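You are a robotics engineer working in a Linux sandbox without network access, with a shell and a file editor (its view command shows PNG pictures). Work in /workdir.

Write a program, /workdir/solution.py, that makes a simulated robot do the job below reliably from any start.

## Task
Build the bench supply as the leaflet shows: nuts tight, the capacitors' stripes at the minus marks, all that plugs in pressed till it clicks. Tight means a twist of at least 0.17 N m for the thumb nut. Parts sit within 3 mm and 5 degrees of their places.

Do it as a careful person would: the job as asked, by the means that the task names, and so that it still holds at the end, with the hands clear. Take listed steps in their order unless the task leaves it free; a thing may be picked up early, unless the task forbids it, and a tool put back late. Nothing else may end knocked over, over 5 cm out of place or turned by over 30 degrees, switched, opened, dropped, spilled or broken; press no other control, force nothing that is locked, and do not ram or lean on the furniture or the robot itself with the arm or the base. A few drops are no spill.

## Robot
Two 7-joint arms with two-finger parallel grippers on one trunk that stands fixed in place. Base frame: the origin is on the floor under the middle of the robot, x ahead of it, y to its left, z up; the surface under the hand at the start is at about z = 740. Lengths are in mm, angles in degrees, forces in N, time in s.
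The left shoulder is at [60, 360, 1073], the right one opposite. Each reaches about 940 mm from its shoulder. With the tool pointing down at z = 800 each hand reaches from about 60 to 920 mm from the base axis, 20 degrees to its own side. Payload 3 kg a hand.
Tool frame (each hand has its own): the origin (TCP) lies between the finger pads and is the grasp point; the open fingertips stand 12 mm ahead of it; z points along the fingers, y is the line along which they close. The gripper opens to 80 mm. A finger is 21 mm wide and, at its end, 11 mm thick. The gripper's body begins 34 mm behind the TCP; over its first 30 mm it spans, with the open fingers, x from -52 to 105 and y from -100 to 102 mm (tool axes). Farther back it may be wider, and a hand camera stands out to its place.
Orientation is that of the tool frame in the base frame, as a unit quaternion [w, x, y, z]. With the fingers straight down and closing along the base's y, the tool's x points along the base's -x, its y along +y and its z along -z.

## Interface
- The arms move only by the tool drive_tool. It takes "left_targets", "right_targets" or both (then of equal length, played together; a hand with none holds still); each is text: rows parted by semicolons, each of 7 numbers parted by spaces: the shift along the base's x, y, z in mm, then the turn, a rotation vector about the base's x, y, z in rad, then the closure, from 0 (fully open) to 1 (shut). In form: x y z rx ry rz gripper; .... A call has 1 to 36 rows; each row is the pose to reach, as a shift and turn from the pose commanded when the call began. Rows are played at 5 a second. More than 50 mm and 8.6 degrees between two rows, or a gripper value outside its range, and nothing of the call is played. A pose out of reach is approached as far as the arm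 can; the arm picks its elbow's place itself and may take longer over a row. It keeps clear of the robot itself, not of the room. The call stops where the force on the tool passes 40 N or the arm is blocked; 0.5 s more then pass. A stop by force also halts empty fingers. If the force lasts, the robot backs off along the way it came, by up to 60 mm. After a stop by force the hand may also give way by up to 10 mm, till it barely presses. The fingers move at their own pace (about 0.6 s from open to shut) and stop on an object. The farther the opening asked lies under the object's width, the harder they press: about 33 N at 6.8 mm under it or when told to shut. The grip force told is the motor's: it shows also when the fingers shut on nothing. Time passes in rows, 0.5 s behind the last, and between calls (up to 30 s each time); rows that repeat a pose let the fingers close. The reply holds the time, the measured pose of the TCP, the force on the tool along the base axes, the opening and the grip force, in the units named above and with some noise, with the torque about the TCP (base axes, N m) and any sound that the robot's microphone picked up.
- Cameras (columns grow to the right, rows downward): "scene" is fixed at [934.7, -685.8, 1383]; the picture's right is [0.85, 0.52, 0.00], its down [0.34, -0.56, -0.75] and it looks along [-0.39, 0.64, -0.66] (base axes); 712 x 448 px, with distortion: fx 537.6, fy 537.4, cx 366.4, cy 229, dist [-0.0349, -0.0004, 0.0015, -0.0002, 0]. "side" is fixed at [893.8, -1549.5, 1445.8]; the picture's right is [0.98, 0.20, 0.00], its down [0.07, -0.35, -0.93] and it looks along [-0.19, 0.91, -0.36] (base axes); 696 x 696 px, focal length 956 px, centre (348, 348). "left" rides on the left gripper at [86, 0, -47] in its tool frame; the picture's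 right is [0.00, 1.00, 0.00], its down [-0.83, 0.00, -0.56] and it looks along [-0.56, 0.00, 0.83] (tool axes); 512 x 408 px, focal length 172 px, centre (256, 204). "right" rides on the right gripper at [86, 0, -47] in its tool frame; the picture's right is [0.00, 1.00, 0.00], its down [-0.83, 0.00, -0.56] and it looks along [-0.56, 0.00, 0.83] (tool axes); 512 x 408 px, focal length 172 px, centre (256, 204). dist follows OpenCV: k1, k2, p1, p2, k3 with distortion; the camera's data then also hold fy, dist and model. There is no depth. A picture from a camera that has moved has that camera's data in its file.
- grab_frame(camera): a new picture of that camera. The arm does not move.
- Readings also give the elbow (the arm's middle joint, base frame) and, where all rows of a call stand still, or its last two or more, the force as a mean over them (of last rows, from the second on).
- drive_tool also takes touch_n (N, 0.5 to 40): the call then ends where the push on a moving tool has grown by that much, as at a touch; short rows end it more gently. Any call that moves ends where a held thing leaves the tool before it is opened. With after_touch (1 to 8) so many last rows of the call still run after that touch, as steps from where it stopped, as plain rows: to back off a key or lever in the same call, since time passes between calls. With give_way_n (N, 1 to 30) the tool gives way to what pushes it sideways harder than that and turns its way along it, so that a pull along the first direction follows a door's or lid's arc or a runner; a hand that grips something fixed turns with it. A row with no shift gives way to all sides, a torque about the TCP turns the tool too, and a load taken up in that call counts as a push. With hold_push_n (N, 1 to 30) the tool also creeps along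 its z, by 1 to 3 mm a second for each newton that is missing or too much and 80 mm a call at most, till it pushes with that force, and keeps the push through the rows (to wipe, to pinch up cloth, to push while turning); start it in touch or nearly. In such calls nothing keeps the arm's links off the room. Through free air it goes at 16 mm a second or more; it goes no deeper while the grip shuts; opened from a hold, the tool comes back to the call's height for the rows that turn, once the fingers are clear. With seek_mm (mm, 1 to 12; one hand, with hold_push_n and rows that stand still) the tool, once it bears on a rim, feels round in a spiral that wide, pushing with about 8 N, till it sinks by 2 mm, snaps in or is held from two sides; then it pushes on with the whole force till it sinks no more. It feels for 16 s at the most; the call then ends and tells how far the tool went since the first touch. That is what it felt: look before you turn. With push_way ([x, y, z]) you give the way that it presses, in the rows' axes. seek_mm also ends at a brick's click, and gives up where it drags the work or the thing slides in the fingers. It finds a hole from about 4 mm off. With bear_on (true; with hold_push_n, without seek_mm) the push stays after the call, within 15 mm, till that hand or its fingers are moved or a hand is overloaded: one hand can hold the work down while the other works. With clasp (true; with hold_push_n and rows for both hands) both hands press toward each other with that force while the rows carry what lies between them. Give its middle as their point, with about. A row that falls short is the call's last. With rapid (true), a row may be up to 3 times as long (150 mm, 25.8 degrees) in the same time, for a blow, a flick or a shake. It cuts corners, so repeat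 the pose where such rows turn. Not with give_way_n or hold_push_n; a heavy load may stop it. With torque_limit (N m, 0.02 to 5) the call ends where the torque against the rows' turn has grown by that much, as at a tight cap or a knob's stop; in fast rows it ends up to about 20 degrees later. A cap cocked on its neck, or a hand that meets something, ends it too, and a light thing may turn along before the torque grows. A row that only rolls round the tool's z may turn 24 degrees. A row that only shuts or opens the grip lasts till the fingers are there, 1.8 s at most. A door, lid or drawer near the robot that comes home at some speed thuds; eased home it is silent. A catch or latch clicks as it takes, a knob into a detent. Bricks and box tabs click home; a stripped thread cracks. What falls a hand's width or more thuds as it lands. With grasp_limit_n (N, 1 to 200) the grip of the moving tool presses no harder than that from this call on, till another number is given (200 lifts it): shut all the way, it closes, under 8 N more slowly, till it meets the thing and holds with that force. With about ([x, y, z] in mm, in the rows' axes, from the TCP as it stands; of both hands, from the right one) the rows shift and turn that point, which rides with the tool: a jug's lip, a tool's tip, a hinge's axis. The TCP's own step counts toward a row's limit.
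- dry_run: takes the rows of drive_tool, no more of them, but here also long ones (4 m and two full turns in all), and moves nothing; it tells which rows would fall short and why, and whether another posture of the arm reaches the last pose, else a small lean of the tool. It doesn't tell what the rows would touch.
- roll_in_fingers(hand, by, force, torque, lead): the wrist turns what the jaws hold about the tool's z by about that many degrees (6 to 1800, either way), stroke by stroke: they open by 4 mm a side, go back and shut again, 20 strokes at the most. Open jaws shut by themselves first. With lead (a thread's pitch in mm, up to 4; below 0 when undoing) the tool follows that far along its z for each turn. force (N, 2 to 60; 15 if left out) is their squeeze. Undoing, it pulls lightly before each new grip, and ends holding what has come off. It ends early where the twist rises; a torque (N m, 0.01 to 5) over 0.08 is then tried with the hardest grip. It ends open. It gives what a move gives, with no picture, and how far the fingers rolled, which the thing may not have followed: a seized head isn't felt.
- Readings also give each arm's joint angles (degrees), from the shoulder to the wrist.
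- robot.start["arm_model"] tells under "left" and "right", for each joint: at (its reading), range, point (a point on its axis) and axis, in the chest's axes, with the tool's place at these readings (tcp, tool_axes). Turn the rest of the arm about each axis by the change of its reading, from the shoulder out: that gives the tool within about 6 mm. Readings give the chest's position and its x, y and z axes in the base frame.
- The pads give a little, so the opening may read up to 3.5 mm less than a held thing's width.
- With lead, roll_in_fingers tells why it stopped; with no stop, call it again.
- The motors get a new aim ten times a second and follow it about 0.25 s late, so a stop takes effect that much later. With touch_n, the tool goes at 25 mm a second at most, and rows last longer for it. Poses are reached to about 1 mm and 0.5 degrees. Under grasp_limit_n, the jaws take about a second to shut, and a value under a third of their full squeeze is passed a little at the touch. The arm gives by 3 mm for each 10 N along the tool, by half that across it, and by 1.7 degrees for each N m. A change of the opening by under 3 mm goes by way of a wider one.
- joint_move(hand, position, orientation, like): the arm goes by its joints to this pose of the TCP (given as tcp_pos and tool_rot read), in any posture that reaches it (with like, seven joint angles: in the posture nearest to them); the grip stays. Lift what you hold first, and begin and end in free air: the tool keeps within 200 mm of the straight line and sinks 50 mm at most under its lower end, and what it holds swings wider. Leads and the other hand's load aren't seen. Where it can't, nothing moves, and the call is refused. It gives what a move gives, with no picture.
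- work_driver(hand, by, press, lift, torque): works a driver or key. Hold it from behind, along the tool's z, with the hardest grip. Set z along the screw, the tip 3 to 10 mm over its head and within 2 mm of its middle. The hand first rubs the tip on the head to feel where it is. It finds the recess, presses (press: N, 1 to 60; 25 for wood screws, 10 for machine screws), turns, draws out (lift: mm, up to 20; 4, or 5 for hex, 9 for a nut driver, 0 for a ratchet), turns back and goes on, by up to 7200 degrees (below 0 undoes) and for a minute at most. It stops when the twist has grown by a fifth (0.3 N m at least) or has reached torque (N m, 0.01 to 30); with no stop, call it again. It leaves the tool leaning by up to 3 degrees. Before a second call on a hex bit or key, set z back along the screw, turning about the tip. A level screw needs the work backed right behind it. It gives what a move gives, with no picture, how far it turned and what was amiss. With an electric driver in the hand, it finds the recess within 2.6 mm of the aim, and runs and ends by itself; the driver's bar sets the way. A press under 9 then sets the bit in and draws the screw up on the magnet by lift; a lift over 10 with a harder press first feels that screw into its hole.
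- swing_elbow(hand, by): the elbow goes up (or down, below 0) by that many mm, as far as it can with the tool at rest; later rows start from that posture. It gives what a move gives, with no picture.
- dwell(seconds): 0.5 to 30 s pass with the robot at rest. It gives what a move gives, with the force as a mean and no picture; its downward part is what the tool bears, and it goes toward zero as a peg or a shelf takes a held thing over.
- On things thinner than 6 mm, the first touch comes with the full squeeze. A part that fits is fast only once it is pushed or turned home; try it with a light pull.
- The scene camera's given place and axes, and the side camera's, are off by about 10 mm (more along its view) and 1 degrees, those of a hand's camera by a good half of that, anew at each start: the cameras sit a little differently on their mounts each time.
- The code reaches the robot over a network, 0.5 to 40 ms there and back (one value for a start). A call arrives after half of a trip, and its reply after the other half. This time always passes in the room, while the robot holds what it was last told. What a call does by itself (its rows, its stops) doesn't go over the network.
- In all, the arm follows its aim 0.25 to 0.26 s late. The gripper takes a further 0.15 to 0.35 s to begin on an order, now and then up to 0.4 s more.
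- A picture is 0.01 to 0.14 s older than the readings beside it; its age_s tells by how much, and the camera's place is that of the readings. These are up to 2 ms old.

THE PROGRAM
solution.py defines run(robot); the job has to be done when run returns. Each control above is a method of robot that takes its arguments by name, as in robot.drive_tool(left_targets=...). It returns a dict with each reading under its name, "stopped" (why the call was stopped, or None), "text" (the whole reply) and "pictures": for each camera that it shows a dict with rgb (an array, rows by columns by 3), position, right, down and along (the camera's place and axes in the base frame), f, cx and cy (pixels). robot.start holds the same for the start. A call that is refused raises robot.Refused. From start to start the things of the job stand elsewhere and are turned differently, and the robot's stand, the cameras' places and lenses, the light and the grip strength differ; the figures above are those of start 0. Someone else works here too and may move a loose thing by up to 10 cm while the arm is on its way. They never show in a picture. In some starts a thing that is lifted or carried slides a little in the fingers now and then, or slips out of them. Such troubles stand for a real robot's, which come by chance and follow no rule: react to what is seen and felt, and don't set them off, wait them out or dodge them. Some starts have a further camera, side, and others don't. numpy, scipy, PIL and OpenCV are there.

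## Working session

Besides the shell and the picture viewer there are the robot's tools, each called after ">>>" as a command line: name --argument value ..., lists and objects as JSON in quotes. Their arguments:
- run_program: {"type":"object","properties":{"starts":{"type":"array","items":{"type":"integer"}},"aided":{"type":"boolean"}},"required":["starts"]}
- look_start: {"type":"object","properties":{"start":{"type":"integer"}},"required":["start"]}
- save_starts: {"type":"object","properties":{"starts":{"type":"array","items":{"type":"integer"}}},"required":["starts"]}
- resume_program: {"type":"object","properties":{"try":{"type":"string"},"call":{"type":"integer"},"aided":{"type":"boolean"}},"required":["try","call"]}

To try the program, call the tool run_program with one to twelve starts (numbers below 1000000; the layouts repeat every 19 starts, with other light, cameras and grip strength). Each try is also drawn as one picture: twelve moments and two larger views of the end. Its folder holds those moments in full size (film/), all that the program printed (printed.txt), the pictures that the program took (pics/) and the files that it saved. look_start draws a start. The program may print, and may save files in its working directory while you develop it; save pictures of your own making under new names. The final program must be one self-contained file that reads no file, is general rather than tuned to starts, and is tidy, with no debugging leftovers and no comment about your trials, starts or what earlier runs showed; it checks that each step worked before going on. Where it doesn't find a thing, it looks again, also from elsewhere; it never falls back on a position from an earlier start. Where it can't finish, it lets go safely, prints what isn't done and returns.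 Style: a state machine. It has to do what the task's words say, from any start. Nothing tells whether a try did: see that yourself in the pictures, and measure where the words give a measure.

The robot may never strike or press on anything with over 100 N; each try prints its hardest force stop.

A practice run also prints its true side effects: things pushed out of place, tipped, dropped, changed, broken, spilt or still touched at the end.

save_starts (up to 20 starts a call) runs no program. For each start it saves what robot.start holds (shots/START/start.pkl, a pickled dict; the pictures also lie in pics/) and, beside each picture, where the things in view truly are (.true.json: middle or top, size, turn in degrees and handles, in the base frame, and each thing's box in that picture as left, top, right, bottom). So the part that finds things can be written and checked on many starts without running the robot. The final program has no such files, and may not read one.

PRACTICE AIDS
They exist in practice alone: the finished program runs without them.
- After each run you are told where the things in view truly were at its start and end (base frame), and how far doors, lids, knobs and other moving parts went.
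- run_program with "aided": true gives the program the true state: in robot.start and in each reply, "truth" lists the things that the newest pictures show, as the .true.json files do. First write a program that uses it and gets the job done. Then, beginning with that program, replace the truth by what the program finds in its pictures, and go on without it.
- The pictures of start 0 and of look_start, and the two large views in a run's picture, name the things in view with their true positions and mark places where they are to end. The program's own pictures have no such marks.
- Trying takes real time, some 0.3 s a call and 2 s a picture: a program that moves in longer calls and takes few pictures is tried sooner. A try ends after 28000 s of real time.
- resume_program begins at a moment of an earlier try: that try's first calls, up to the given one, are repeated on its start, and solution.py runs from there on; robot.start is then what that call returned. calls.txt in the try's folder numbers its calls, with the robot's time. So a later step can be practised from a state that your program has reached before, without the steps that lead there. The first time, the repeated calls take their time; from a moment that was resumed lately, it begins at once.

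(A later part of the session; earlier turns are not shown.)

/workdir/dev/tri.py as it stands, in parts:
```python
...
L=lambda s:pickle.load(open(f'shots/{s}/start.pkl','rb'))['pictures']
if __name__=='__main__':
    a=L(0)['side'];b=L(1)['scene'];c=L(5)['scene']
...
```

View /workdir/dev/a.png

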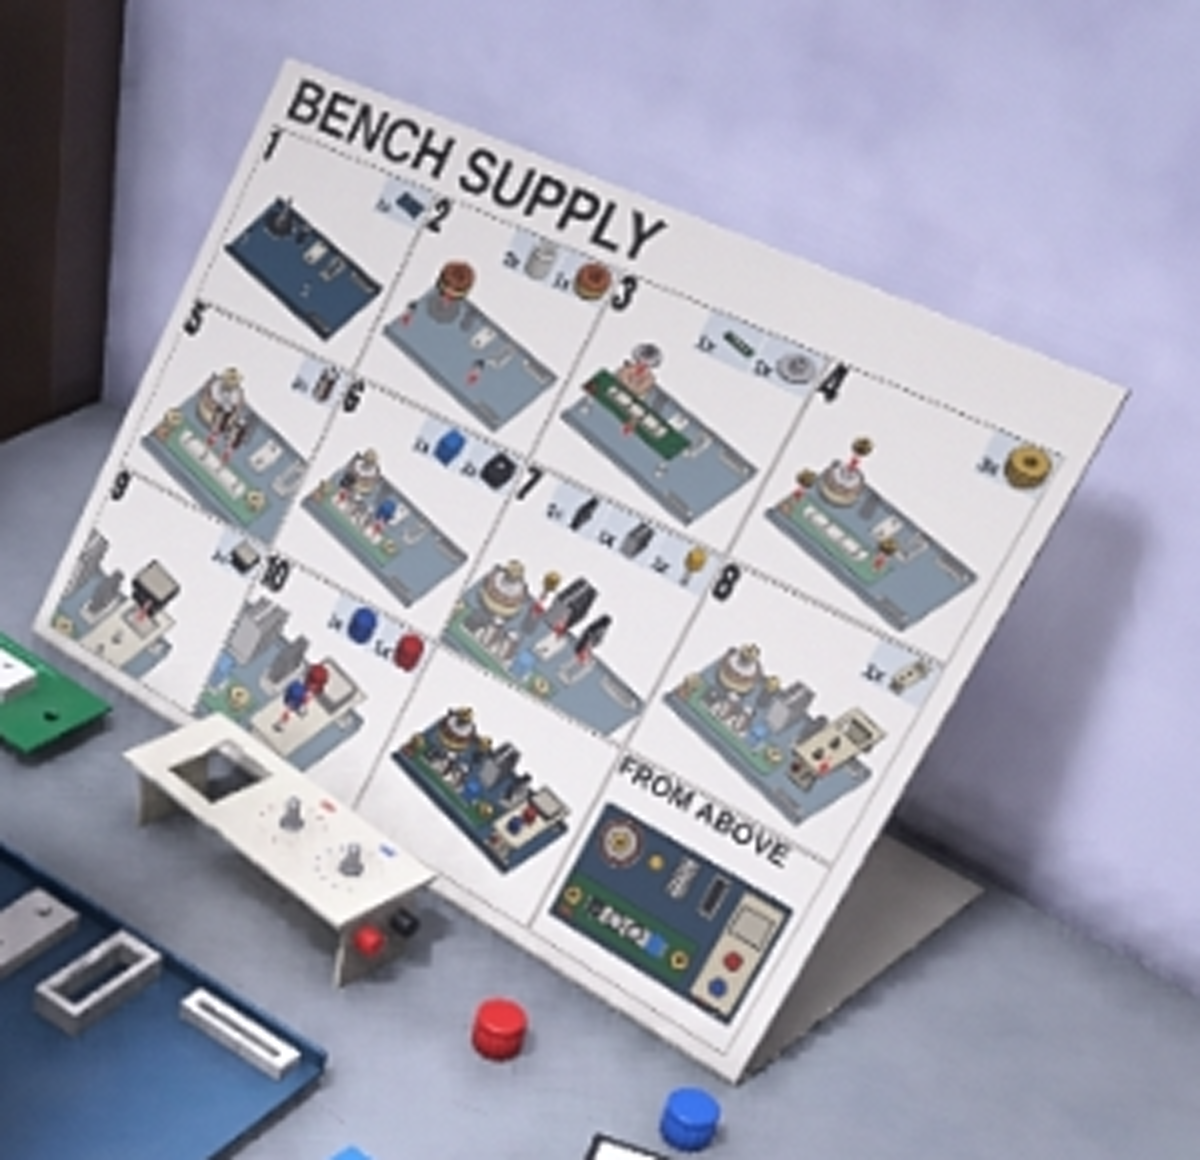

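```bash
cd /workdir; cat > dev/lib0.py <<'E'
import numpy as np, cv2, pickle, time, math
from scipy.spatial.transform import Rotation as Rot
def q2R(q): return Rot.from_quat([q[1],q[2],q[3],q[0]]).as_matrix()
def R2q(R):
    x,y,z,w=Rot.from_matrix(R).as_quat(); return [float(w),float(x),float(y),float(z)]
def Rz(a): return Rot.from_euler('z',a,degrees=True).as_matrix()
def Ry(a): return Rot.from_euler('y',a,degrees=True).as_matrix()
def Rx(a): return Rot.from_euler('x',a,degrees=True).as_matrix()
DOWN=np.diag([-1.,1,-1])
def tool(yaw,lean=0): return Rz(yaw)@Ry(-lean)@DOWN
class Arm:
    def __init__(s,robot,hand):
        s.r=robot;s.h=hand;s.last=robot.start
        s.p=np.array(robot.start[hand+'_tcp_pos']);s.R=q2R(robot.start[hand+'_tool_rot']);s.g=1-min(80,robot.start[hand+'_opening'])/80
    def meas(s):
        return np.array(s.last[s.h+'_tcp_pos']),q2R(s.last[s.h+'_tool_rot'])
    def rows(s,way,step=45,ang=8):
        out=[];p0,R0=s.p,s.R
        for p,R,g in way:
            p=np.array(p,float);rv=Rot.from_matrix(R@R0.T).as_rotvec()
            n=max(1,math.ceil(np.linalg.norm(p-p0)/step),math.ceil(np.degrees(np.linalg.norm(rv))/ang))
            for i in range(1,n+1):
                out.append((p0+(p-p0)*i/n,Rot.from_rotvec(rv*i/n).as_matrix()@R0,g))
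            p0,R0=p,R
        return out
    def txt(s,rows):
        return '; '.join(' '.join('%.4f'%v for v in [*(p-s.p),*Rot.from_matrix(R@s.R.T).as_rotvec(),g]) for p,R,g in rows)
    def go(s,p=None,R=None,g=None,step=45,hold=1,**kw):
        p=s.p if p is None else np.array(p,float);R=s.R if R is None else R;g=s.g if g is None else g
        rows=s.rows([(p,R,g)],step)+[(p,R,g)]*hold
        while rows:
            c,rows=rows[:36],rows[36:]
            t=time.time()
            s.last=s.r.drive_tool(**{s.h+'_targets':s.txt(c)},**kw)
            s.p,s.R,s.g=c[-1]
            if s.last['stopped']:
                print('STOP',s.last['text']);s.p,s.R=s.meas();break
        m,Rm=s.meas()
        print(s.h,'go',np.round(p,1),'err',np.round(m-p,1),np.round(np.degrees(Rot.from_matrix(Rm@R.T).as_rotvec()),2),'F',s.last[s.h+'_wrist_force'],'op',s.last[s.h+'_opening'],'t',s.last['time'],'pics',list(s.last['pictures']),'%.2f'%(time.time()-t))
        return s.last
    def snap(s,name):
        r=s.r.grab_frame(camera=s.h);p=dict(r['pictures'][s.h]);p['tcp']=r.get(s.h+'_tcp_pos');p['rot']=r.get(s.h+'_tool_rot');p['opening']=r.get(s.h+'_opening')
        pickle.dump(p,open(name+'.pkl','wb'));return p
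CAM=np.array([86.,0,-47])
E
cat dev/lib0.py > solution.py; cat >> solution.py <<'E'
def run(robot):
    L=Arm(robot,'left');Rr=Arm(robot,'right')
    BL=np.array([616,190,750.]);u=np.array([.7071,-.7071,0]);v=np.array([.42,.42,.80]);n=np.cross(u,v);n/=np.linalg.norm(n)
    print(n,[k for k in dir(robot) if not k.startswith('_')])
    R=tool(45,18)
    for arm,cols in ((L,(55,160)),(Rr,(265,370))):
        arm.go(arm.p*[1,1,0]+[0,0,1100],R)
        for j,c in enumerate(cols):
            hs=(220,140,70) if j==0 else (70,140,220)
            for i,h in enumerate(hs):
                cam=BL+u*c+v*h+n*135
                p=cam-R@CAM
                if i==0 and j==0: arm.go(p+n*100,R)
                arm.go(p,R,touch_n=5) if (i==0 and j==0) else arm.go(p,R,step=25)
                arm.snap(f'leaf_{c}_{h}')
        arm.go(arm.p+n*100,R)
        arm.go([450,400 if arm is L else -400,1100],tool(0))
    r=robot.grab_frame(camera='scene');print(r.keys(),r['text'])
E
```

```text
(no output)
```

>>> run_program --starts '[0]'

```text
start 0: the program ran to its end; ended at 37 s after 33 calls; force stops 0; side effects: none; picture: runs/003_start0/film.png
truly, at the start (base frame, mm): supply chassis middle [610.0, -46.0, 774.0], turned -40.0 degrees; ring transformer middle [381.0, 87.0, 755.0], turned -45.0 degrees; clamp disc middle [424.0, 28.0, 746.0], turned -45.0 degrees; board spacer middle [454.0, 171.0, 747.0], turned -76.0 degrees; board spacer middle [534.0, 127.0, 747.0], turned -34.0 degrees; regulator board middle [576.0, 187.0, 757.0], turned -45.0 degrees; cooling fan middle [872.0, -286.0, 760.0], turned -34.0 degrees; thumb nut middle [405.0, 182.0, 748.0], turned -55.0 degrees; thumb nut middle [431.0, 132.0, 748.0], turned -25.0 degrees; thumb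 nut middle [492.0, 86.0, 748.0], turned -31.0 degrees; smoothing capacitor middle [732.0, -286.0, 765.0], turned -45.0 degrees; smoothing capacitor middle [770.0, -325.0, 765.0], turned -45.0 degrees; square rectifier middle [694.0, -248.0, 755.0], turned -45.0 degrees; cube relay middle [750.0, -192.0, 780.0], turned -45.0 degrees; fuse carrier middle [786.0, -228.0, 765.0], turned -45.0 degrees; heat sink middle [824.0, -265.0, 791.0], turned -45.0 degrees
truly, at the end (base frame, mm): supply chassis middle [610.0, -46.0, 774.0], turned -40.0 degrees; ring transformer middle [381.0, 87.0, 755.0], turned -45.0 degrees; clamp disc middle [424.0, 28.0, 746.0], turned -45.0 degrees; board spacer middle [454.0, 171.0, 747.0], turned -76.0 degrees; board spacer middle [534.0, 127.0, 747.0], turned -34.0 degrees; regulator board middle [576.0, 187.0, 757.0], turned -45.0 degrees; cooling fan middle [872.0, -286.0, 760.0], turned -34.0 degrees; thumb nut middle [405.0, 182.0, 748.0], turned -55.0 degrees; thumb nut middle [431.0, 132.0, 748.0], turned -25.0 degrees; thumb nut middle [492.0, 86.0, 748.0], turned -31.0 degrees; smoothing capacitor middle [732.0, -286.0, 765.0], turned -45.0 degrees; smoothing capacitor middle [770.0, -325.0, 765.0], turned -45.0 degrees; square rectifier middle [694.0, -248.0, 755.0], turned -45.0 degrees; cube relay middle [750.0, -192.0, 780.0], turned -45.0 degrees; fuse carrier middle [786.0, -228.0, 765.0], turned -45.0 degrees; heat sink middle [824.0, -265.0, 791.0], turned -45.0 degrees
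[-0.56773296 -0.56773296  0.5961196 ] ['Refused', 'start']
left go [ 639.1  245.9 1100. ] err [0.  0.2 0.3] [ 0.29 -0.07  0.05] F [-0.6, 0.4, 0.3] op 80.2 t 2.3 pics [] 1.20
left go [ 682.   178.2 1048. ] err [-0.9 -0.5 -0.8] [0.25 0.03 0.06] F [-0.1, -0.4, 1.0] op 80.2 t 3.7 pics [] 0.81
left go [738.8 235.  988.4] err [-0.6  0.  -0.7] [0.25 0.03 0.06] F [0.0, 0.1, 0.0] op 80.2 t 8.4 pics [] 2.45
left go [705.2 201.4 924.4] err [ 0.3 -0.3  0. ] [ 0.19 -0.11  0.03] F [-0.2, 0.6, -0.3] op 80.2 t 10.0 pics [] 0.95
left go [675.8 172.  868.4] err [-0.4 -0.6 -0.5] [0.25 0.03 0.06] F [-0.6, -0.3, 0.0] op 80.2 t 11.3 pics [] 0.95
left go [750.   97.7 868.4] err [-0.8 -0.3 -0.1] [0.25 0.03 0.06] F [-0.4, 0.4, 0.5] op 80.2 t 13.1 pics [] 1.00
left go [779.4 127.1 924.4] err [-0.7  0.4 -0.1] [0.25 0.03 0.06] F [0.3, 0.1, 0.9] op 80.2 t 14.4 pics [] 0.76
left go [813.  160.7 988.4] err [-0.2 -0.5 -0.7] [0.25 0.03 0.06] F [0.2, -0.1, -0.7] op 80.2 t 15.9 pics [] 0.92
left go [ 756.2  104.  1048. ] err [-0.6  0.3 -0.1] [ 0.29 -0.07  0.05] F [0.4, 0.2, -0.7] op 80.2 t 17.3 pics [] 0.72
left go [ 450.  400. 1100.] err [-0.2 -0.3  0.6] [-0.11 -0.23 -0.11] F [-0.4, -0.3, 0.6] op 80.2 t 20.0 pics [] 1.32
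right go [ 621.1 -221.4 1100. ] err [ 0.4 -0.6  0. ] [ 0.13 -0.02  0.14] F [0.8, -0.1, -0.7] op 79.7 t 22.1 pics [] 1.84
right go [ 830.5   29.7 1048. ] err [-11.2 -11.9   2.6] [-0.06  0.17 -0.01] F [-0.7, -0.1, 0.4] op 79.7 t 24.5 pics [] 1.76
right go [887.2  86.5 988.4] err [-67.2 -69.3  62.6] [ 0.14 -0.01  0.04] F [-0.4, 0.8, -0.6] op 79.7 t 25.2 pics [] 0.53
right go [853.6  52.9 924.4] err [-68.9 -70.1  62.5] [ 0.19 -0.11  0.03] F [-0.7, -0.7, 0.0] op 79.7 t 26.8 pics [] 0.98
right go [824.2  23.5 868.4] err [-68.4 -70.6  63. ] [ 0.14 -0.01  0.04] F [-0.3, -0.1, 0.0] op 79.7 t 28.1 pics [] 0.93
right go [898.5 -50.8 868.4] err [-69.4 -70.2  61.4] [ 0.14 -0.01  0.04] F [-0.2, -0.4, 0.8] op 79.7 t 29.9 pics [] 0.93
right go [927.9 -21.4 924.4] err [-68.5 -70.6  61.8] [ 0.13 -0.02  0.14] F [0.5, 0.4, -0.4] op 79.7 t 31.2 pics [] 0.85
right go [961.5  12.2 988.4] err [-94.2 -94.9  14.5] [ 0.14 -0.01  0.04] F [0.1, 1.0, 0.6] op 79.7 t 32.2 pics [] 0.79
right go [ 904.7  -44.5 1048. ] err [-94.  -95.4  14.9] [ 0.14 -0.01  0.04] F [0.1, -0.2, -0.2] op 79.7 t 34.0 pics [] 1.04
right go [ 450. -400. 1100.] err [-94.3 -94.   15.4] [-0.23 -0.23  0.23] F [-0.6, 0.1, 0.7] op 79.7 t 37.5 pics [] 1.76
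dict_keys(['stopped', 'text', 'taken', 'pictures']) taken
```

```bash
cd /workdir; ls runs/003_start0 runs/003_start0/pics; cat runs/003_start0/calls.txt | cut -c1-200 | head -30; python3 -c "
import pickle,cv2,numpy as np
d='runs/003_start0/'
def L(n):
    im=pickle.load(open(d+n+'.pkl','rb'))['rgb'][::-1,::-1,::-1]
    return cv2.resize(im[100:,60:-60],None,fx=2.3,fy=2.3,interpolation=cv2.INTER_CUBIC)
cv2.imwrite('dev/a.png',np.vstack([np.hstack([L('leaf_55_220'),L('leaf_160_220')]),np.hstack([L('leaf_55_70'),L('leaf_160_70')])]))
"
```

```text
runs/003_start0:
calls.txt
film
film.png
leaf_160_140.pkl
leaf_160_220.pkl
leaf_160_70.pkl
leaf_265_140.pkl
leaf_265_220.pkl
leaf_265_70.pkl
leaf_370_140.pkl
leaf_370_220.pkl
leaf_370_70.pkl
leaf_55_140.pkl
leaf_55_220.pkl
leaf_55_70.pkl
pics
printed.txt
solution.py

runs/003_start0/pics:
000_left.json
000_left.png
000_right.json
000_right.png
000_scene.json
000_scene.png
000_side.json
000_side.png
005_left.json
005_left.png
007_left.json
007_left.png
009_left.json
009_left.png
011_left.json
011_left.png
014_left.json
014_left.png
016_left.json
016_left.png
024_right.json
024_right.png
026_right.json
026_right.png
028_right.json
028_right.png
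030_right.json
030_right.png
033_right.json
033_right.png
035_right.json
035_right.png
039_scene.json
039_scene.png
1 2.3 s drive_tool
2 3.7 s drive_tool
3 8.4 s drive_tool
4 8.5 s grab_frame
5 10.0 s drive_tool
6 10.0 s grab_frame
7 11.3 s drive_tool
8 11.3 s grab_frame
9 13.1 s drive_tool
10 13.1 s grab_frame
11 14.4 s drive_tool
12 14.4 s grab_frame
13 15.9 s drive_tool
14 15.9 s grab_frame
15 17.3 s drive_tool
16 20.0 s drive_tool
17 22.1 s drive_tool
18 24.5 s drive_tool
19 25.2 s drive_tool
20 25.2 s grab_frame
21 26.8 s drive_tool
22 26.8 s grab_frame
23 28.1 s drive_tool
24 28.2 s grab_frame
25 29.9 s drive_tool
26 29.9 s grab_frame
27 31.2 s drive_tool
28 31.2 s grab_frame
29 32.2 s drive_tool
30 32.2 s grab_frame
```

View /workdir/dev/a.png

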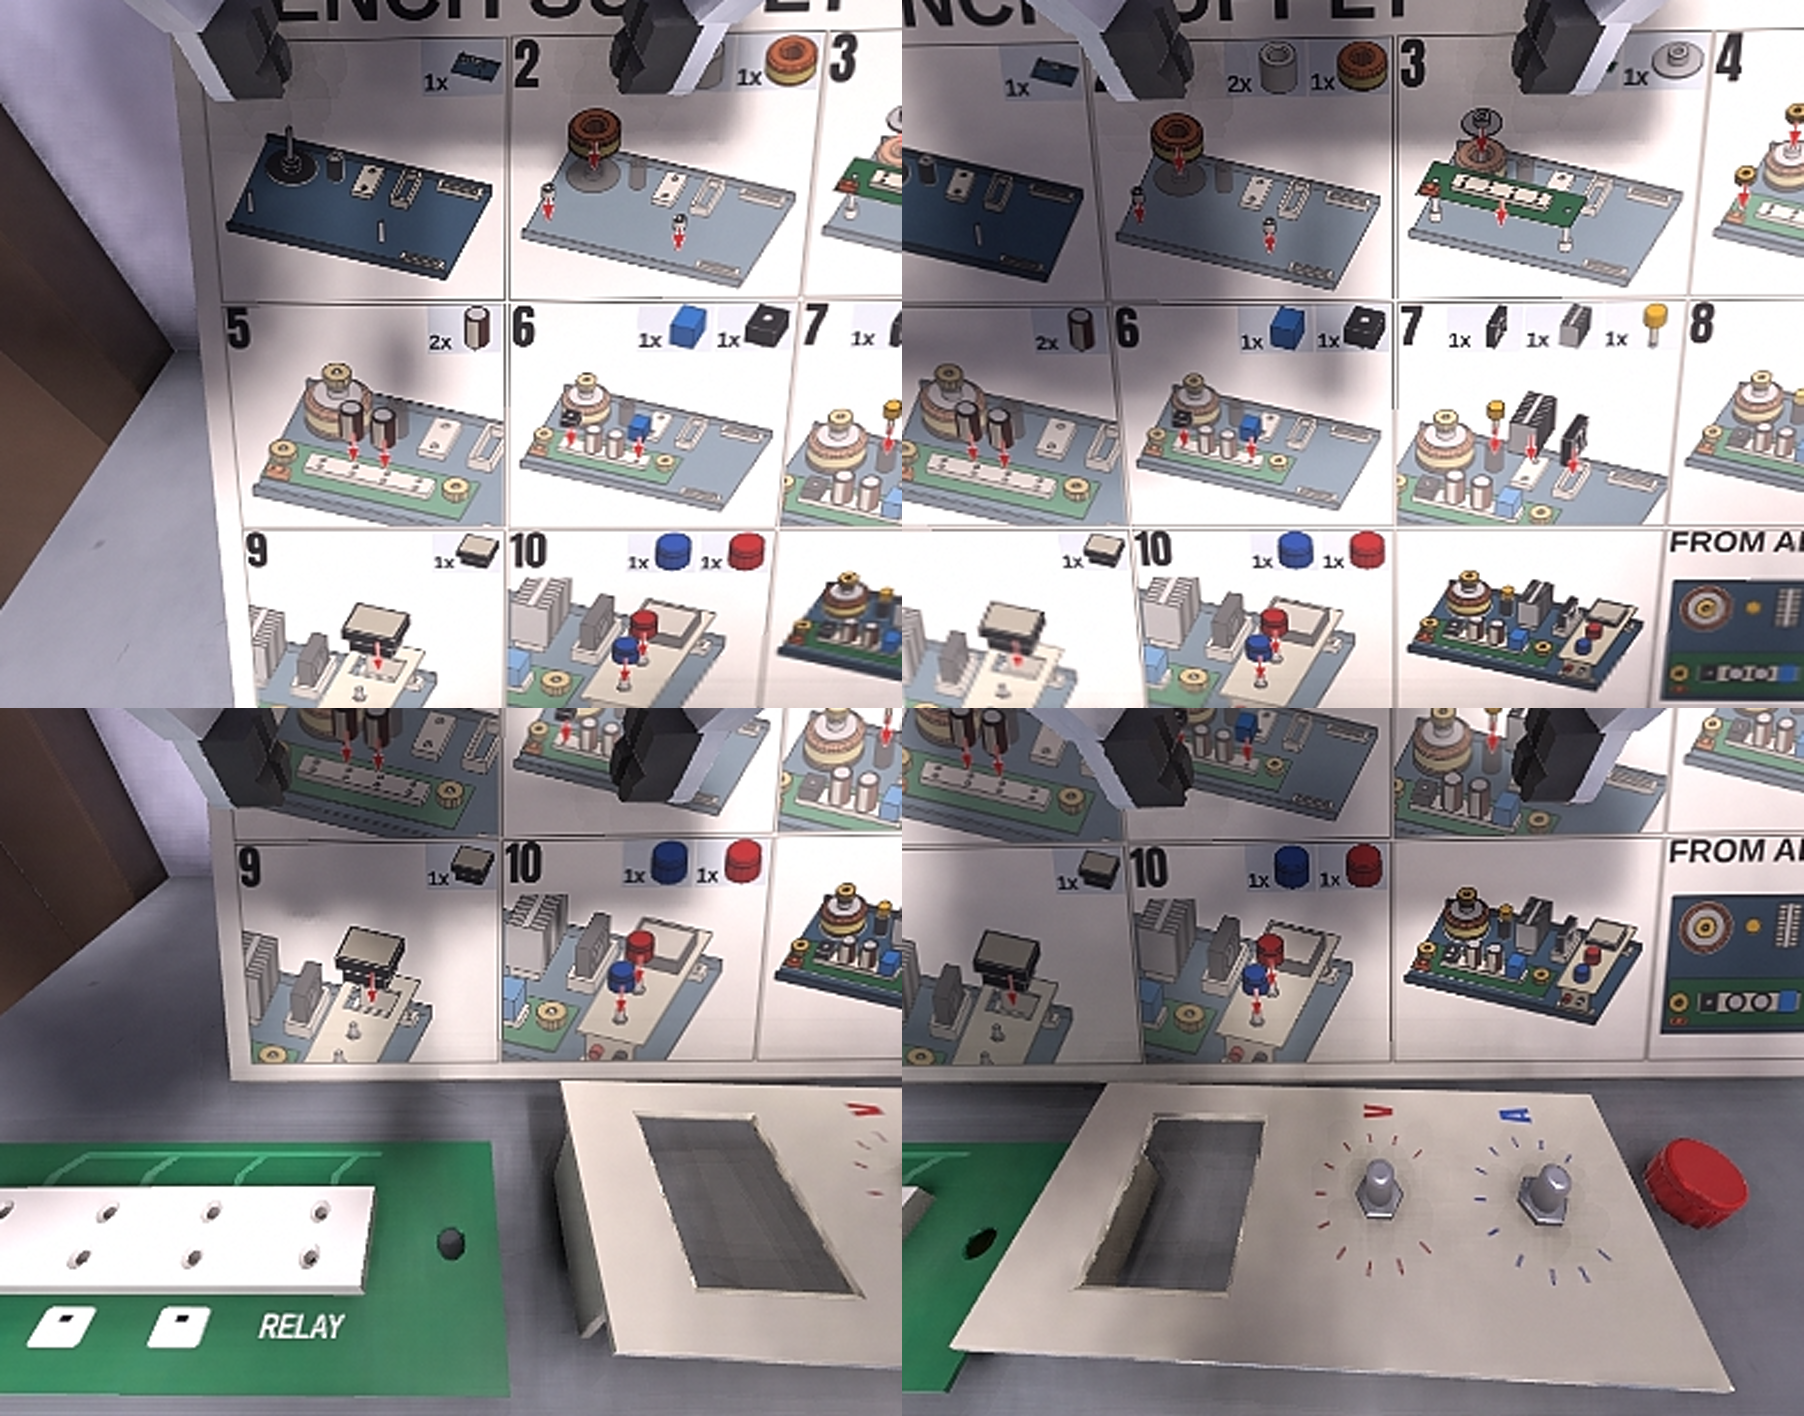

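```bash
cd /workdir; python3 -c "
import pickle,cv2,numpy as np
d='runs/003_start0/'
def L(n):
    im=pickle.load(open(d+n+'.pkl','rb'))['rgb'][::-1,::-1,::-1]
    return cv2.resize(im[100:,60:-60],None,fx=2.3,fy=2.3,interpolation=cv2.INTER_CUBIC)
cv2.imwrite('dev/a.png',np.vstack([np.hstack([L('leaf_160_140'),L('leaf_370_220')]),np.hstack([L('leaf_265_70'),L('leaf_370_70')])]))
"
```

```text
(no output)
```

View /workdir/dev/a.png

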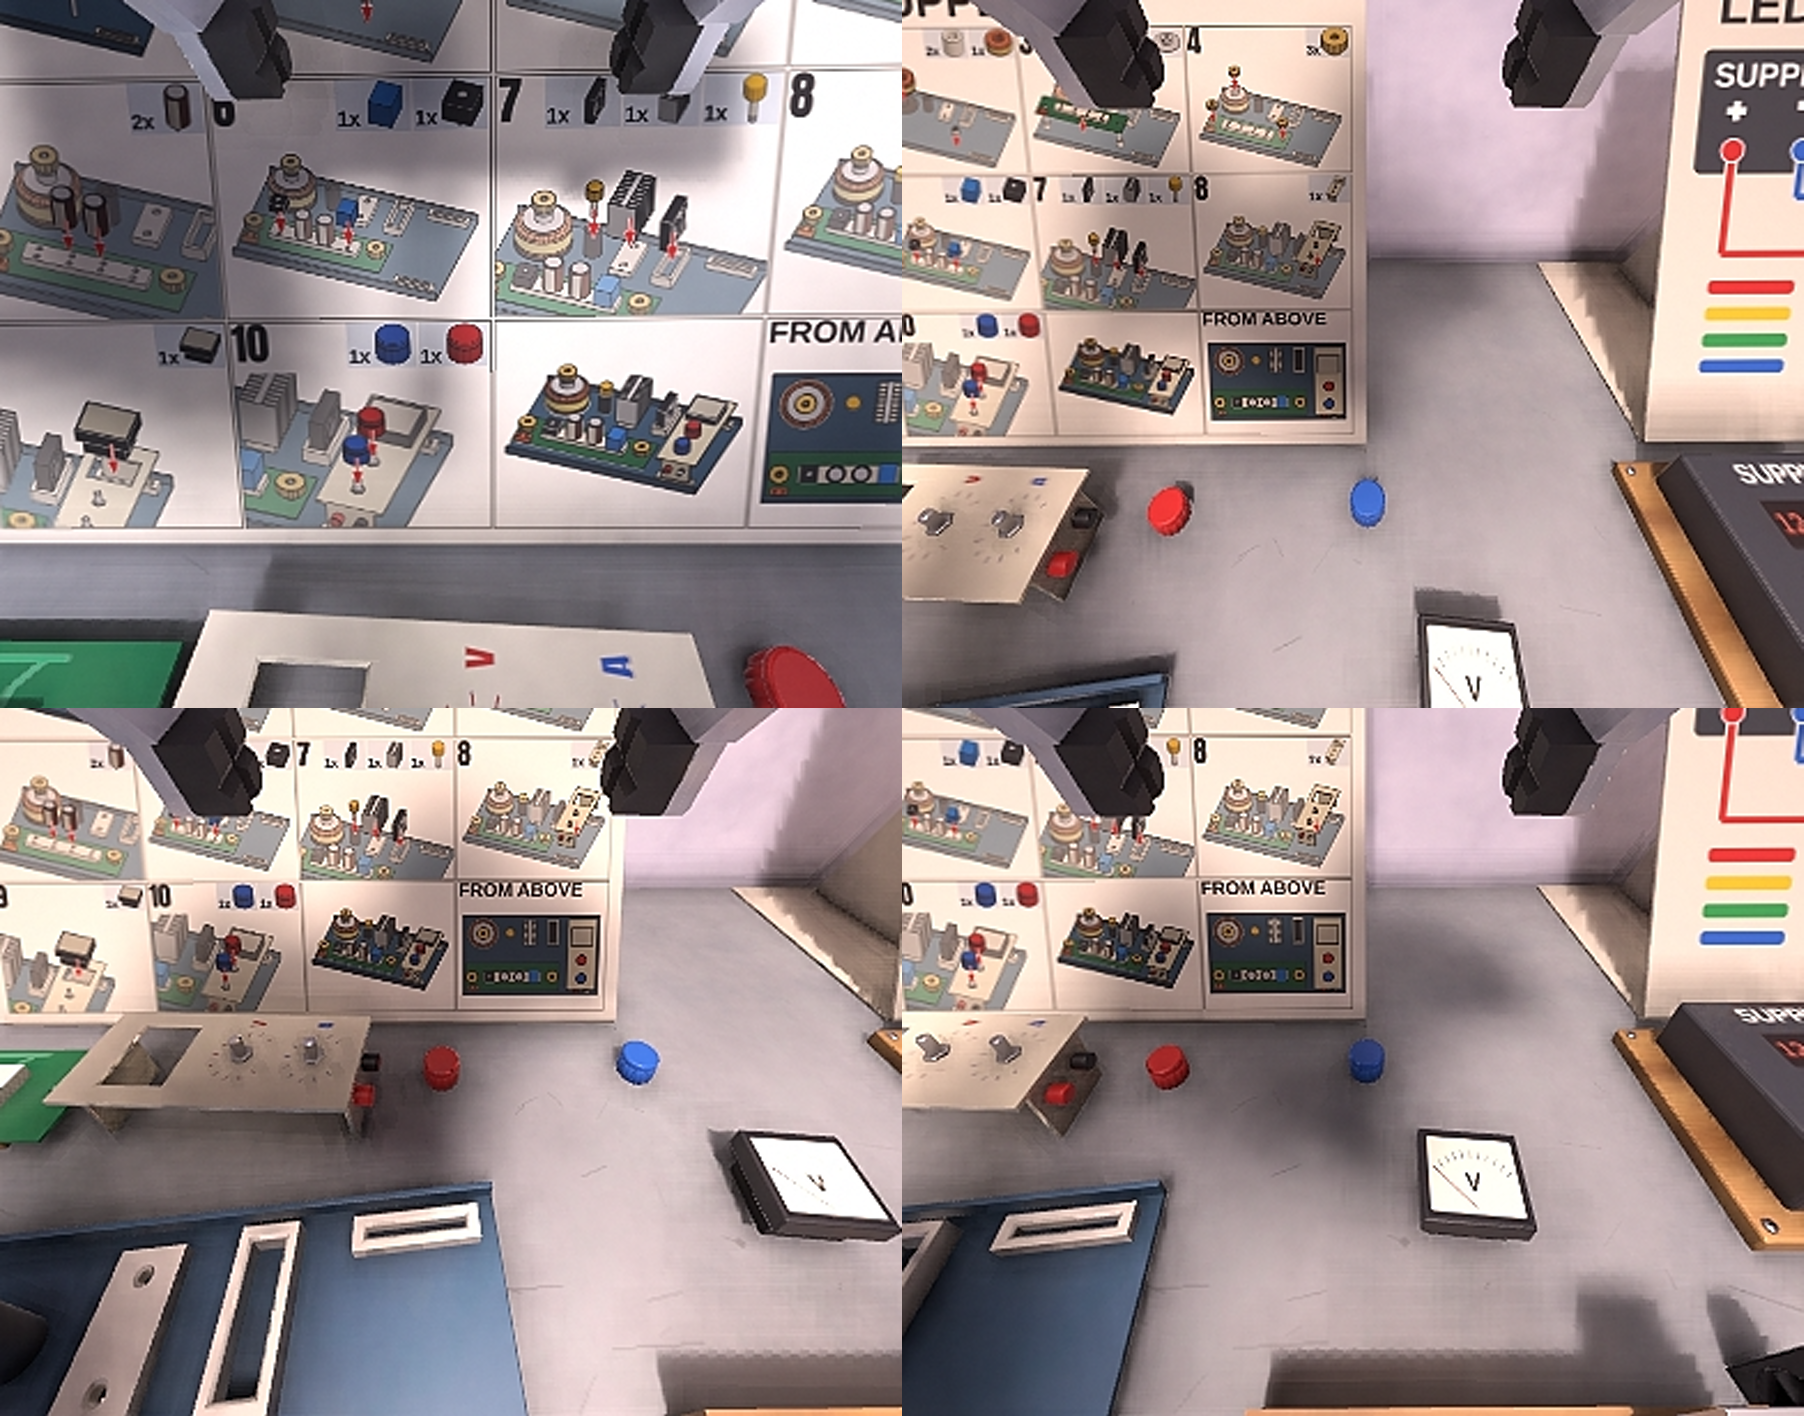

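```bash
cd /workdir; python3 - <<'E'
s=open('dev/lib0.py').read()
s=s.replace("""s.p,s.R=s.meas();break
""","""s.p,s.R=s.meas();break
            if np.linalg.norm(s.meas()[0]-s.p)>4:
                print('SHORT',s.last['text']);s.p,s.R=s.meas();break
""")
s+='''
def B(u,w,z): return np.array([(u+w)*.70711,(w-u)*.70711,z])
'''
open('dev/lib0.py','w').write(s)
E
cat dev/lib0.py > solution.py; cat >> solution.py <<'E'
def run(robot):
    L=Arm(robot,'left');Rr=Arm(robot,'right')
    n=[0]
    def look(arm,u,w,z,yaw,lean=0):
        R=tool(45+yaw,lean);p=B(u,w,z)-R@CAM
        arm.go(p,R,step=35)
        n[0]+=1;arm.snap('v%02d_%s'%(n[0],arm.h))
    Rr.go([450,-450,1100],tool(0))
    L.go([450,250,1000],tool(45))
    L.snap('open_left');L.go(g=0.5,hold=4);L.snap('half_left');L.go(g=1,hold=4);L.snap('shut_left');L.go(g=0,hold=4)
    for a in [(250,300,980,0),(200,240,870,0),(200,300,860,0),(270,280,860,0),(250,380,860,0),(210,470,860,0),(310,470,865,0),(300,400,900,0),
              (370,280,890,0),(450,280,890,0),(540,280,890,0),(540,370,890,0),(460,380,890,0),(380,380,890,0),(440,470,895,0),(520,470,895,0),
              (470,330,1000,0),(300,400,900,-90),(400,420,890,-90),(480,420,890,-90),(130,400,880,-90),(300,350,900,-45)]:
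        look(L,*a)
    L.go([450,250,1000],tool(0));L.go([450,450,1100],tool(0))
    Rr.go([550,-300,1000],tool(45))
    Rr.snap('open_right');Rr.go(g=0.5,hold=4);Rr.snap('half_right');Rr.go(g=1,hold=4);Rr.snap('shut_right');Rr.go(g=0,hold=4)
    for a in [(720,300,1000,0),(680,230,895,0),(760,230,895,0),(760,320,895,0),(680,320,895,0),(680,400,895,0),(600,430,895,0),(780,390,895,0),
              (560,350,895,-90),(640,350,895,-90),(720,350,895,-90),(700,430,895,-90),(620,430,900,-45),(620,300,900,-45),(800,300,900,45),(650,400,900,90),(850,350,900,90),(520,330,900,0)]:
        look(Rr,*a)
    Rr.go([700,-250,900],tool(45))
    for p,yaw,lean in [([940,-211,775],45,0),([940,-211,775],45,20),([909,-125,775],45,0),([909,-125,775],45,20),([900,-100,750],0,0),([900,-100,750],0,15),([700,30,775],45,0)]:
        t=Rr.txt([(np.array(p,float),tool(yaw,lean),0)])
        r=robot.dry_run(right_targets=t);print(p,yaw,lean,{k:v for k,v in r.items()})
    print(Rr.last['text'])
E
```

```text
(no output)
```

>>> run_program --starts '[0,1,2]'

```text
start 0: the program ran to its end; ended at 93 s after 105 calls; force stops 0; side effects: none; picture: runs/004_start0/film.png
truly, at the start (base frame, mm): supply chassis middle [610.0, -46.0, 774.0], turned -40.0 degrees; ring transformer middle [381.0, 87.0, 755.0], turned -45.0 degrees; clamp disc middle [424.0, 28.0, 746.0], turned -45.0 degrees; board spacer middle [454.0, 171.0, 747.0], turned -76.0 degrees; board spacer middle [534.0, 127.0, 747.0], turned -34.0 degrees; regulator board middle [576.0, 187.0, 757.0], turned -45.0 degrees; cooling fan middle [872.0, -286.0, 760.0], turned -34.0 degrees; thumb nut middle [405.0, 182.0, 748.0], turned -55.0 degrees; thumb nut middle [431.0, 132.0, 748.0], turned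 -25.0 degrees; thumb nut middle [492.0, 86.0, 748.0], turned -31.0 degrees; smoothing capacitor middle [732.0, -286.0, 765.0], turned -45.0 degrees; smoothing capacitor middle [770.0, -325.0, 765.0], turned -45.0 degrees; square rectifier middle [694.0, -248.0, 755.0], turned -45.0 degrees; cube relay middle [750.0, -192.0, 780.0], turned -45.0 degrees; fuse carrier middle [786.0, -228.0, 765.0], turned -45.0 degrees; heat sink middle [824.0, -265.0, 791.0], turned -45.0 degrees
truly, at the end (base frame, mm): supply chassis middle [610.0, -46.0, 774.0], turned -40.0 degrees; ring transformer middle [324.0, 89.0, 755.0], turned -48.0 degrees; clamp disc middle [424.0, 28.0, 746.0], turned -45.0 degrees; board spacer middle [454.0, 171.0, 747.0], turned -76.0 degrees; board spacer middle [534.0, 127.0, 747.0], turned -34.0 degrees; regulator board middle [576.0, 187.0, 757.0], turned -45.0 degrees; cooling fan middle [872.0, -286.0, 760.0], turned -34.0 degrees; thumb nut middle [405.0, 182.0, 748.0], turned -55.0 degrees; thumb nut middle [431.0, 132.0, 748.0], turned -25.0 degrees; thumb nut middle [492.0, 86.0, 748.0], turned -31.0 degrees; smoothing capacitor middle [732.0, -286.0, 765.0], turned -45.0 degrees; smoothing capacitor middle [770.0, -325.0, 765.0], turned -45.0 degrees; square rectifier middle [694.0, -248.0, 755.0], turned -45.0 degrees; cube relay middle [750.0, -192.0, 780.0], turned -45.0 degrees; fuse carrier middle [786.0, -228.0, 765.0], turned -45.0 degrees; heat sink middle [824.0, -265.0, 791.0], turned -45.0 degrees
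 (row 1: the arm is stretched; short by 55.0 mm and 4.0 degrees; no clear posture reaches the last pose from here)', 'pictures': {}}
[909, -125, 775] 45 0 {'stopped': None, 'text': 'right hand would fall short: row 1 (row 1: the arm is stretched; short by 89.0 mm and 0.0 degrees; no clear posture reaches the last pose from here)', 'right hand would fall short': 'row 1 (row 1: the arm is stretched; short by 89.0 mm and 0.0 degrees; no clear posture reaches the last pose from here)', 'pictures': {}}
[909, -125, 775] 45 20 {'stopped': None, 'text': 'right hand would fall short: row 1 (row 1: the arm is stretched; short by 39.0 mm and 3.0 degrees; no clear posture reaches the last pose from here)', 'right hand would fall short': 'row 1 (row 1: the arm is stretched; short by 39.0 mm and 3.0 degrees; no clear posture reaches the last pose from here)', 'pictures': {}}
[900, -100, 750] 0 0 {'stopped': None, 'text': 'right hand would fall short: row 1 (row 1: the arm is stretched; short by 95.0 mm and 15.0 degrees; no clear posture reaches the last pose from here)', 'right hand would fall short': 'row 1 (row 1: the arm is stretched; short by 95.0 mm and 15.0 degrees; no clear posture reaches the last pose from here)', 'pictures': {}}
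[900, -100, 750] 0 15 {'stopped': None, 'text': 'right hand would fall short: row 1 (row 1: the arm is stretched; short by 51.0 mm and 8.0 degrees; no clear posture reaches the last pose from here)', 'right hand would fall short': 'row 1 (row 1: the arm is stretched; short by 51.0 mm and 8.0 degrees; no clear posture reaches the last pose from here)', 'pictures': {}}
[700, 30, 775] 45 0 {'stopped': None, 'text': 'every row is in reach', 'every row is in reach': '', 'pictures': {}}
time: 93.0
left_tcp_pos: [449.1, 449.7, 1100.5]
left_tool_rot: [-0.001, -0.001, 1.0, -0.001]
left_wrist_force: [-0.1, 1.2, 0.9]
left_moment: [0.02, -0.02, 0.01]
left_opening: 79.7
left_grasp_force: 0.0
left_joint angles: [-15.3, -27.4, 2.1, 141.8, 1.1, 65.7, -13.8]
left_elbow: [-8.5, 337.6, 1390.6]
right_tcp_pos: [698.7, -249.2, 900.5]
right_tool_rot: [-0.001, -0.385, 0.923, 0.0]
right_wrist_force: [0.6, -0.4, -0.6]
right_moment: [0.03, 0.0, 0.04]
right_opening: 79.7
right_grasp_force: 0.1
right_joint angles: [13.2, 28.8, -3.7, 104.4, 2.4, 46.9, -37.0]
right_elbow: [278.6, -312.3, 1310.0]
right joints allow a turn about the tool's z of: [180.0, -200.0]
chest position: [-0.1, -0.2, 1072.9]
chest axes: [[1.0, -0.0001, 0.0], [0.0001, 1.0, 0.0], [0.0, 0.0, 1.0]]

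start 1: the program ran to its end; ended at 94 s after 105 calls; force stops 0; side effects: none; picture: runs/004_start1/film.png
truly, at the start (base frame, mm): supply chassis middle [598.0, -62.0, 774.0], turned -41.0 degrees; ring transformer middle [364.0, 108.0, 755.0], turned -37.0 degrees; clamp disc middle [427.0, 25.0, 746.0], turned -43.0 degrees; board spacer middle [538.0, 110.0, 747.0], turned -71.0 degrees; board spacer middle [482.0, 188.0, 747.0], turned -8.0 degrees; regulator board middle [576.0, 187.0, 757.0], turned -45.0 degrees; cooling fan middle [901.0, -216.0, 760.0], turned -39.0 degrees; thumb nut middle [408.0, 182.0, 748.0], turned -34.0 degrees; thumb nut middle [443.0, 91.0, 748.0], turned -37.0 degrees; thumb nut middle [488.0, 68.0, 748.0], turned -52.0 degrees; smoothing capacitor middle [732.0, -286.0, 765.0], turned -45.0 degrees; smoothing capacitor middle [770.0, -325.0, 765.0], turned -45.0 degrees; square rectifier middle [694.0, -248.0, 755.0], turned -45.0 degrees; cube relay middle [750.0, -192.0, 780.0], turned -45.0 degrees; fuse carrier middle [786.0, -228.0, 765.0], turned -45.0 degrees; heat sink middle [824.0, -265.0, 791.0], turned -45.0 degrees
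truly, at the end (base frame, mm): supply chassis middle [598.0, -62.0, 774.0], turned -41.0 degrees; ring transformer middle [364.0, 108.0, 755.0], turned -37.0 degrees; clamp disc middle [427.0, 25.0, 746.0], turned -43.0 degrees; board spacer middle [538.0, 110.0, 747.0], turned -71.0 degrees; board spacer middle [482.0, 188.0, 747.0], turned -8.0 degrees; regulator board middle [576.0, 187.0, 757.0], turned -45.0 degrees; cooling fan middle [901.0, -216.0, 760.0], turned -39.0 degrees; thumb nut middle [408.0, 182.0, 748.0], turned -34.0 degrees; thumb nut middle [443.0, 91.0, 748.0], turned -37.0 degrees; thumb nut middle [488.0, 68.0, 748.0], turned -52.0 degrees; smoothing capacitor middle [732.0, -286.0, 765.0], turned -45.0 degrees; smoothing capacitor middle [770.0, -325.0, 765.0], turned -45.0 degrees; square rectifier middle [694.0, -248.0, 755.0], turned -45.0 degrees; cube relay middle [750.0, -192.0, 780.0], turned -45.0 degrees; fuse carrier middle [786.0, -228.0, 765.0], turned -45.0 degrees; heat sink middle [824.0, -265.0, 791.0], turned -45.0 degrees
: 'row 1 (row 1: the arm is stretched; short by 55.0 mm and 4.0 degrees; no clear posture reaches the last pose from here)', 'pictures': {}}
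[909, -125, 775] 45 0 {'stopped': None, 'text': 'right hand would fall short: row 1 (row 1: the arm is stretched; short by 89.0 mm and 0.0 degrees; no clear posture reaches the last pose from here)', 'right hand would fall short': 'row 1 (row 1: the arm is stretched; short by 89.0 mm and 0.0 degrees; no clear posture reaches the last pose from here)', 'pictures': {}}
[909, -125, 775] 45 20 {'stopped': None, 'text': 'right hand would fall short: row 1 (row 1: the arm is stretched; short by 38.0 mm and 3.0 degrees; no clear posture reaches the last pose from here)', 'right hand would fall short': 'row 1 (row 1: the arm is stretched; short by 38.0 mm and 3.0 degrees; no clear posture reaches the last pose from here)', 'pictures': {}}
[900, -100, 750] 0 0 {'stopped': None, 'text': 'right hand would fall short: row 1 (row 1: the arm is stretched; short by 94.0 mm and 15.0 degrees; no clear posture reaches the last pose from here)', 'right hand would fall short': 'row 1 (row 1: the arm is stretched; short by 94.0 mm and 15.0 degrees; no clear posture reaches the last pose from here)', 'pictures': {}}
[900, -100, 750] 0 15 {'stopped': None, 'text': 'right hand would fall short: row 1 (row 1: the arm is stretched; short by 50.0 mm and 8.0 degrees; no clear posture reaches the last pose from here)', 'right hand would fall short': 'row 1 (row 1: the arm is stretched; short by 50.0 mm and 8.0 degrees; no clear posture reaches the last pose from here)', 'pictures': {}}
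[700, 30, 775] 45 0 {'stopped': None, 'text': 'every row is in reach', 'every row is in reach': '', 'pictures': {}}
time: 93.7
left_tcp_pos: [450.6, 450.3, 1100.5]
left_tool_rot: [0.0, 0.003, 1.0, 0.0]
left_wrist_force: [-0.4, 0.1, 0.0]
left_moment: [-0.02, -0.04, 0.05]
left_opening: 80.1
left_grasp_force: 0.1
left_joint angles: [-20.4, -27.3, 6.6, 141.6, 3.3, 65.6, -16.2]
left_elbow: [-2.0, 326.1, 1392.3]
right_tcp_pos: [700.1, -249.2, 901.0]
right_tool_rot: [0.001, -0.379, 0.925, 0.002]
right_wrist_force: [0.8, 0.5, 0.3]
right_moment: [-0.05, 0.0, 0.0]
right_opening: 79.9
right_grasp_force: 0.1
right_joint angles: [14.5, 29.0, -5.2, 104.2, 3.8, 46.9, -37.3]
right_elbow: [283.1, -308.7, 1311.6]
right joints allow a turn about the tool's z of: [180.0, -200.0]
chest position: [-0.0, 0.0, 1073.1]
chest axes: [[1.0, -0.0001, 0.0], [0.0001, 1.0, 0.0], [0.0, 0.0, 1.0]]

start 2: the program ran to its end; ended at 93 s after 105 calls; force stops 0; side effects: none; picture: runs/004_start2/film.png
truly, at the start (base frame, mm): supply chassis middle [589.0, -92.0, 774.0], turned -43.0 degrees; ring transformer middle [366.0, 71.0, 755.0], turned -51.0 degrees; clamp disc middle [421.0, 15.0, 746.0], turned -34.0 degrees; board spacer middle [452.0, 90.0, 747.0], turned -33.0 degrees; board spacer middle [424.0, 117.0, 747.0], turned -49.0 degrees; regulator board middle [576.0, 187.0, 757.0], turned -45.0 degrees; cooling fan middle [885.0, -283.0, 760.0], turned -53.0 degrees; thumb nut middle [410.0, 156.0, 748.0], turned -58.0 degrees; thumb nut middle [461.0, 138.0, 748.0], turned -58.0 degrees; thumb nut middle [563.0, 102.0, 748.0], turned -51.0 degrees; smoothing capacitor middle [732.0, -286.0, 765.0], turned -45.0 degrees; smoothing capacitor middle [770.0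, -325.0, 765.0], turned -45.0 degrees; square rectifier middle [694.0, -248.0, 755.0], turned -45.0 degrees; cube relay middle [750.0, -192.0, 780.0], turned -45.0 degrees; fuse carrier middle [786.0, -228.0, 765.0], turned -45.0 degrees; heat sink middle [824.0, -265.0, 791.0], turned -45.0 degrees
truly, at the end (base frame, mm): supply chassis middle [589.0, -92.0, 774.0], turned -43.0 degrees; ring transformer middle [366.0, 71.0, 755.0], turned -51.0 degrees; clamp disc middle [421.0, 15.0, 746.0], turned -34.0 degrees; board spacer middle [452.0, 90.0, 747.0], turned -33.0 degrees; board spacer middle [424.0, 117.0, 747.0], turned -49.0 degrees; regulator board middle [576.0, 187.0, 757.0], turned -45.0 degrees; cooling fan middle [885.0, -283.0, 760.0], turned -53.0 degrees; thumb nut middle [410.0, 156.0, 748.0], turned -58.0 degrees; thumb nut middle [461.0, 138.0, 748.0], turned -58.0 degrees; thumb nut middle [563.0, 102.0, 748.0], turned -51.0 degrees; smoothing capacitor middle [732.0, -286.0, 765.0], turned -45.0 degrees; smoothing capacitor middle [770.0, -325.0, 765.0], turned -45.0 degrees; square rectifier middle [694.0, -248.0, 755.0], turned -45.0 degrees; cube relay middle [750.0, -192.0, 780.0], turned -45.0 degrees; fuse carrier middle [786.0, -228.0, 765.0], turned -45.0 degrees; heat sink middle [824.0, -265.0, 791.0], turned -45.0 degrees
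t': 'row 1 (row 1: the arm is stretched; short by 54.0 mm and 3.0 degrees; no clear posture reaches the last pose from here)', 'pictures': {}}
[909, -125, 775] 45 0 {'stopped': None, 'text': 'right hand would fall short: row 1 (row 1: the arm is stretched; short by 89.0 mm and 0.0 degrees; no clear posture reaches the last pose from here)', 'right hand would fall short': 'row 1 (row 1: the arm is stretched; short by 89.0 mm and 0.0 degrees; no clear posture reaches the last pose from here)', 'pictures': {}}
[909, -125, 775] 45 20 {'stopped': None, 'text': 'right hand would fall short: row 1 (row 1: the arm is stretched; short by 38.0 mm and 3.0 degrees; no clear posture reaches the last pose from here)', 'right hand would fall short': 'row 1 (row 1: the arm is stretched; short by 38.0 mm and 3.0 degrees; no clear posture reaches the last pose from here)', 'pictures': {}}
[900, -100, 750] 0 0 {'stopped': None, 'text': 'right hand would fall short: row 1 (row 1: the arm is stretched; short by 94.0 mm and 15.0 degrees; no clear posture reaches the last pose from here)', 'right hand would fall short': 'row 1 (row 1: the arm is stretched; short by 94.0 mm and 15.0 degrees; no clear posture reaches the last pose from here)', 'pictures': {}}
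[900, -100, 750] 0 15 {'stopped': None, 'text': 'right hand would fall short: row 1 (row 1: the arm is stretched; short by 49.0 mm and 8.0 degrees; no clear posture reaches the last pose from here)', 'right hand would fall short': 'row 1 (row 1: the arm is stretched; short by 49.0 mm and 8.0 degrees; no clear posture reaches the last pose from here)', 'pictures': {}}
[700, 30, 775] 45 0 {'stopped': None, 'text': 'every row is in reach', 'every row is in reach': '', 'pictures': {}}
time: 93.1
left_tcp_pos: [450.8, 449.6, 1099.8]
left_tool_rot: [0.002, 0.001, 1.0, 0.002]
left_wrist_force: [0.7, 0.3, 0.0]
left_moment: [0.02, 0.0, 0.02]
left_opening: 79.5
left_grasp_force: 0.1
left_joint angles: [-18.2, -27.3, 4.8, 141.9, 2.3, 65.1, -15.0]
left_elbow: [-7.7, 331.5, 1391.2]
right_tcp_pos: [700.3, -249.7, 898.4]
right_tool_rot: [0.002, -0.383, 0.924, 0.0]
right_wrist_force: [-0.4, -0.2, 0.4]
right_moment: [0.0, 0.0, -0.01]
right_opening: 79.7
right_grasp_force: 0.1
right_joint angles: [8.7, 29.0, 1.2, 104.4, -0.8, 46.3, -34.9]
right_elbow: [285.2, -322.3, 1309.2]
right joints allow a turn about the tool's z of: [180.0, -200.0]
chest position: [0.0, 0.1, 1073.0]
chest axes: [[1.0, -0.0001, 0.0], [0.0001, 1.0, 0.0], [0.0, 0.0, 1.0]]
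```

```bash
cd /workdir; grep -E "SHORT|STOP" runs/004_start*/printed.txt | cut -c1-300; grep -A3 -E "SHORT" runs/004_start0/printed.txt | head -8; cat > dev/mont.py <<'E'
import sys,pickle,cv2,numpy as np,glob
def load(f):
    return pickle.load(open(f,'rb'))
def mont(ims,cols,out='dev/a.png'):
    h=max(i.shape[0] for i in ims);w=max(i.shape[1] for i in ims)
    ims=[np.pad(i,((0,h-i.shape[0]),(0,w-i.shape[1]),(0,0))) for i in ims]
    while len(ims)%cols: ims.append(ims[0]*0)
    cv2.imwrite(out,np.vstack([np.hstack(ims[i:i+cols]) for i in range(0,len(ims),cols)]))
if __name__=='__main__':
    cols=int(sys.argv[1]);k=float(sys.argv[2]);ims=[]
    for f in sys.argv[3:]:
        im=load(f)['rgb'][::-1,::-1,::-1].copy() if f.endswith('pkl') else cv2.imread(f)
        im=cv2.resize(im,None,fx=k,fy=k,interpolation=cv2.INTER_CUBIC)
        cv2.putText(im,f.split('/')[-1][:-4],(5,20),0,.6,(0,255,255),2);ims.append(im)
    mont(ims,cols)
E
python3 dev/mont.py 3 1.25 runs/004_start1/v0[1-9]*.pkl
```

```text
runs/004_start0/printed.txt:SHORT time: 69.9
runs/004_start1/printed.txt:SHORT time: 70.3
runs/004_start2/printed.txt:SHORT time: 69.6
SHORT time: 69.9
left_tcp_pos: [449.1, 449.9, 1100.4]
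left_tool_rot: [-0.001, -0.001, 1.0, -0.001]
left_wrist_force: [-0.4, 0.6, -0.3]
```

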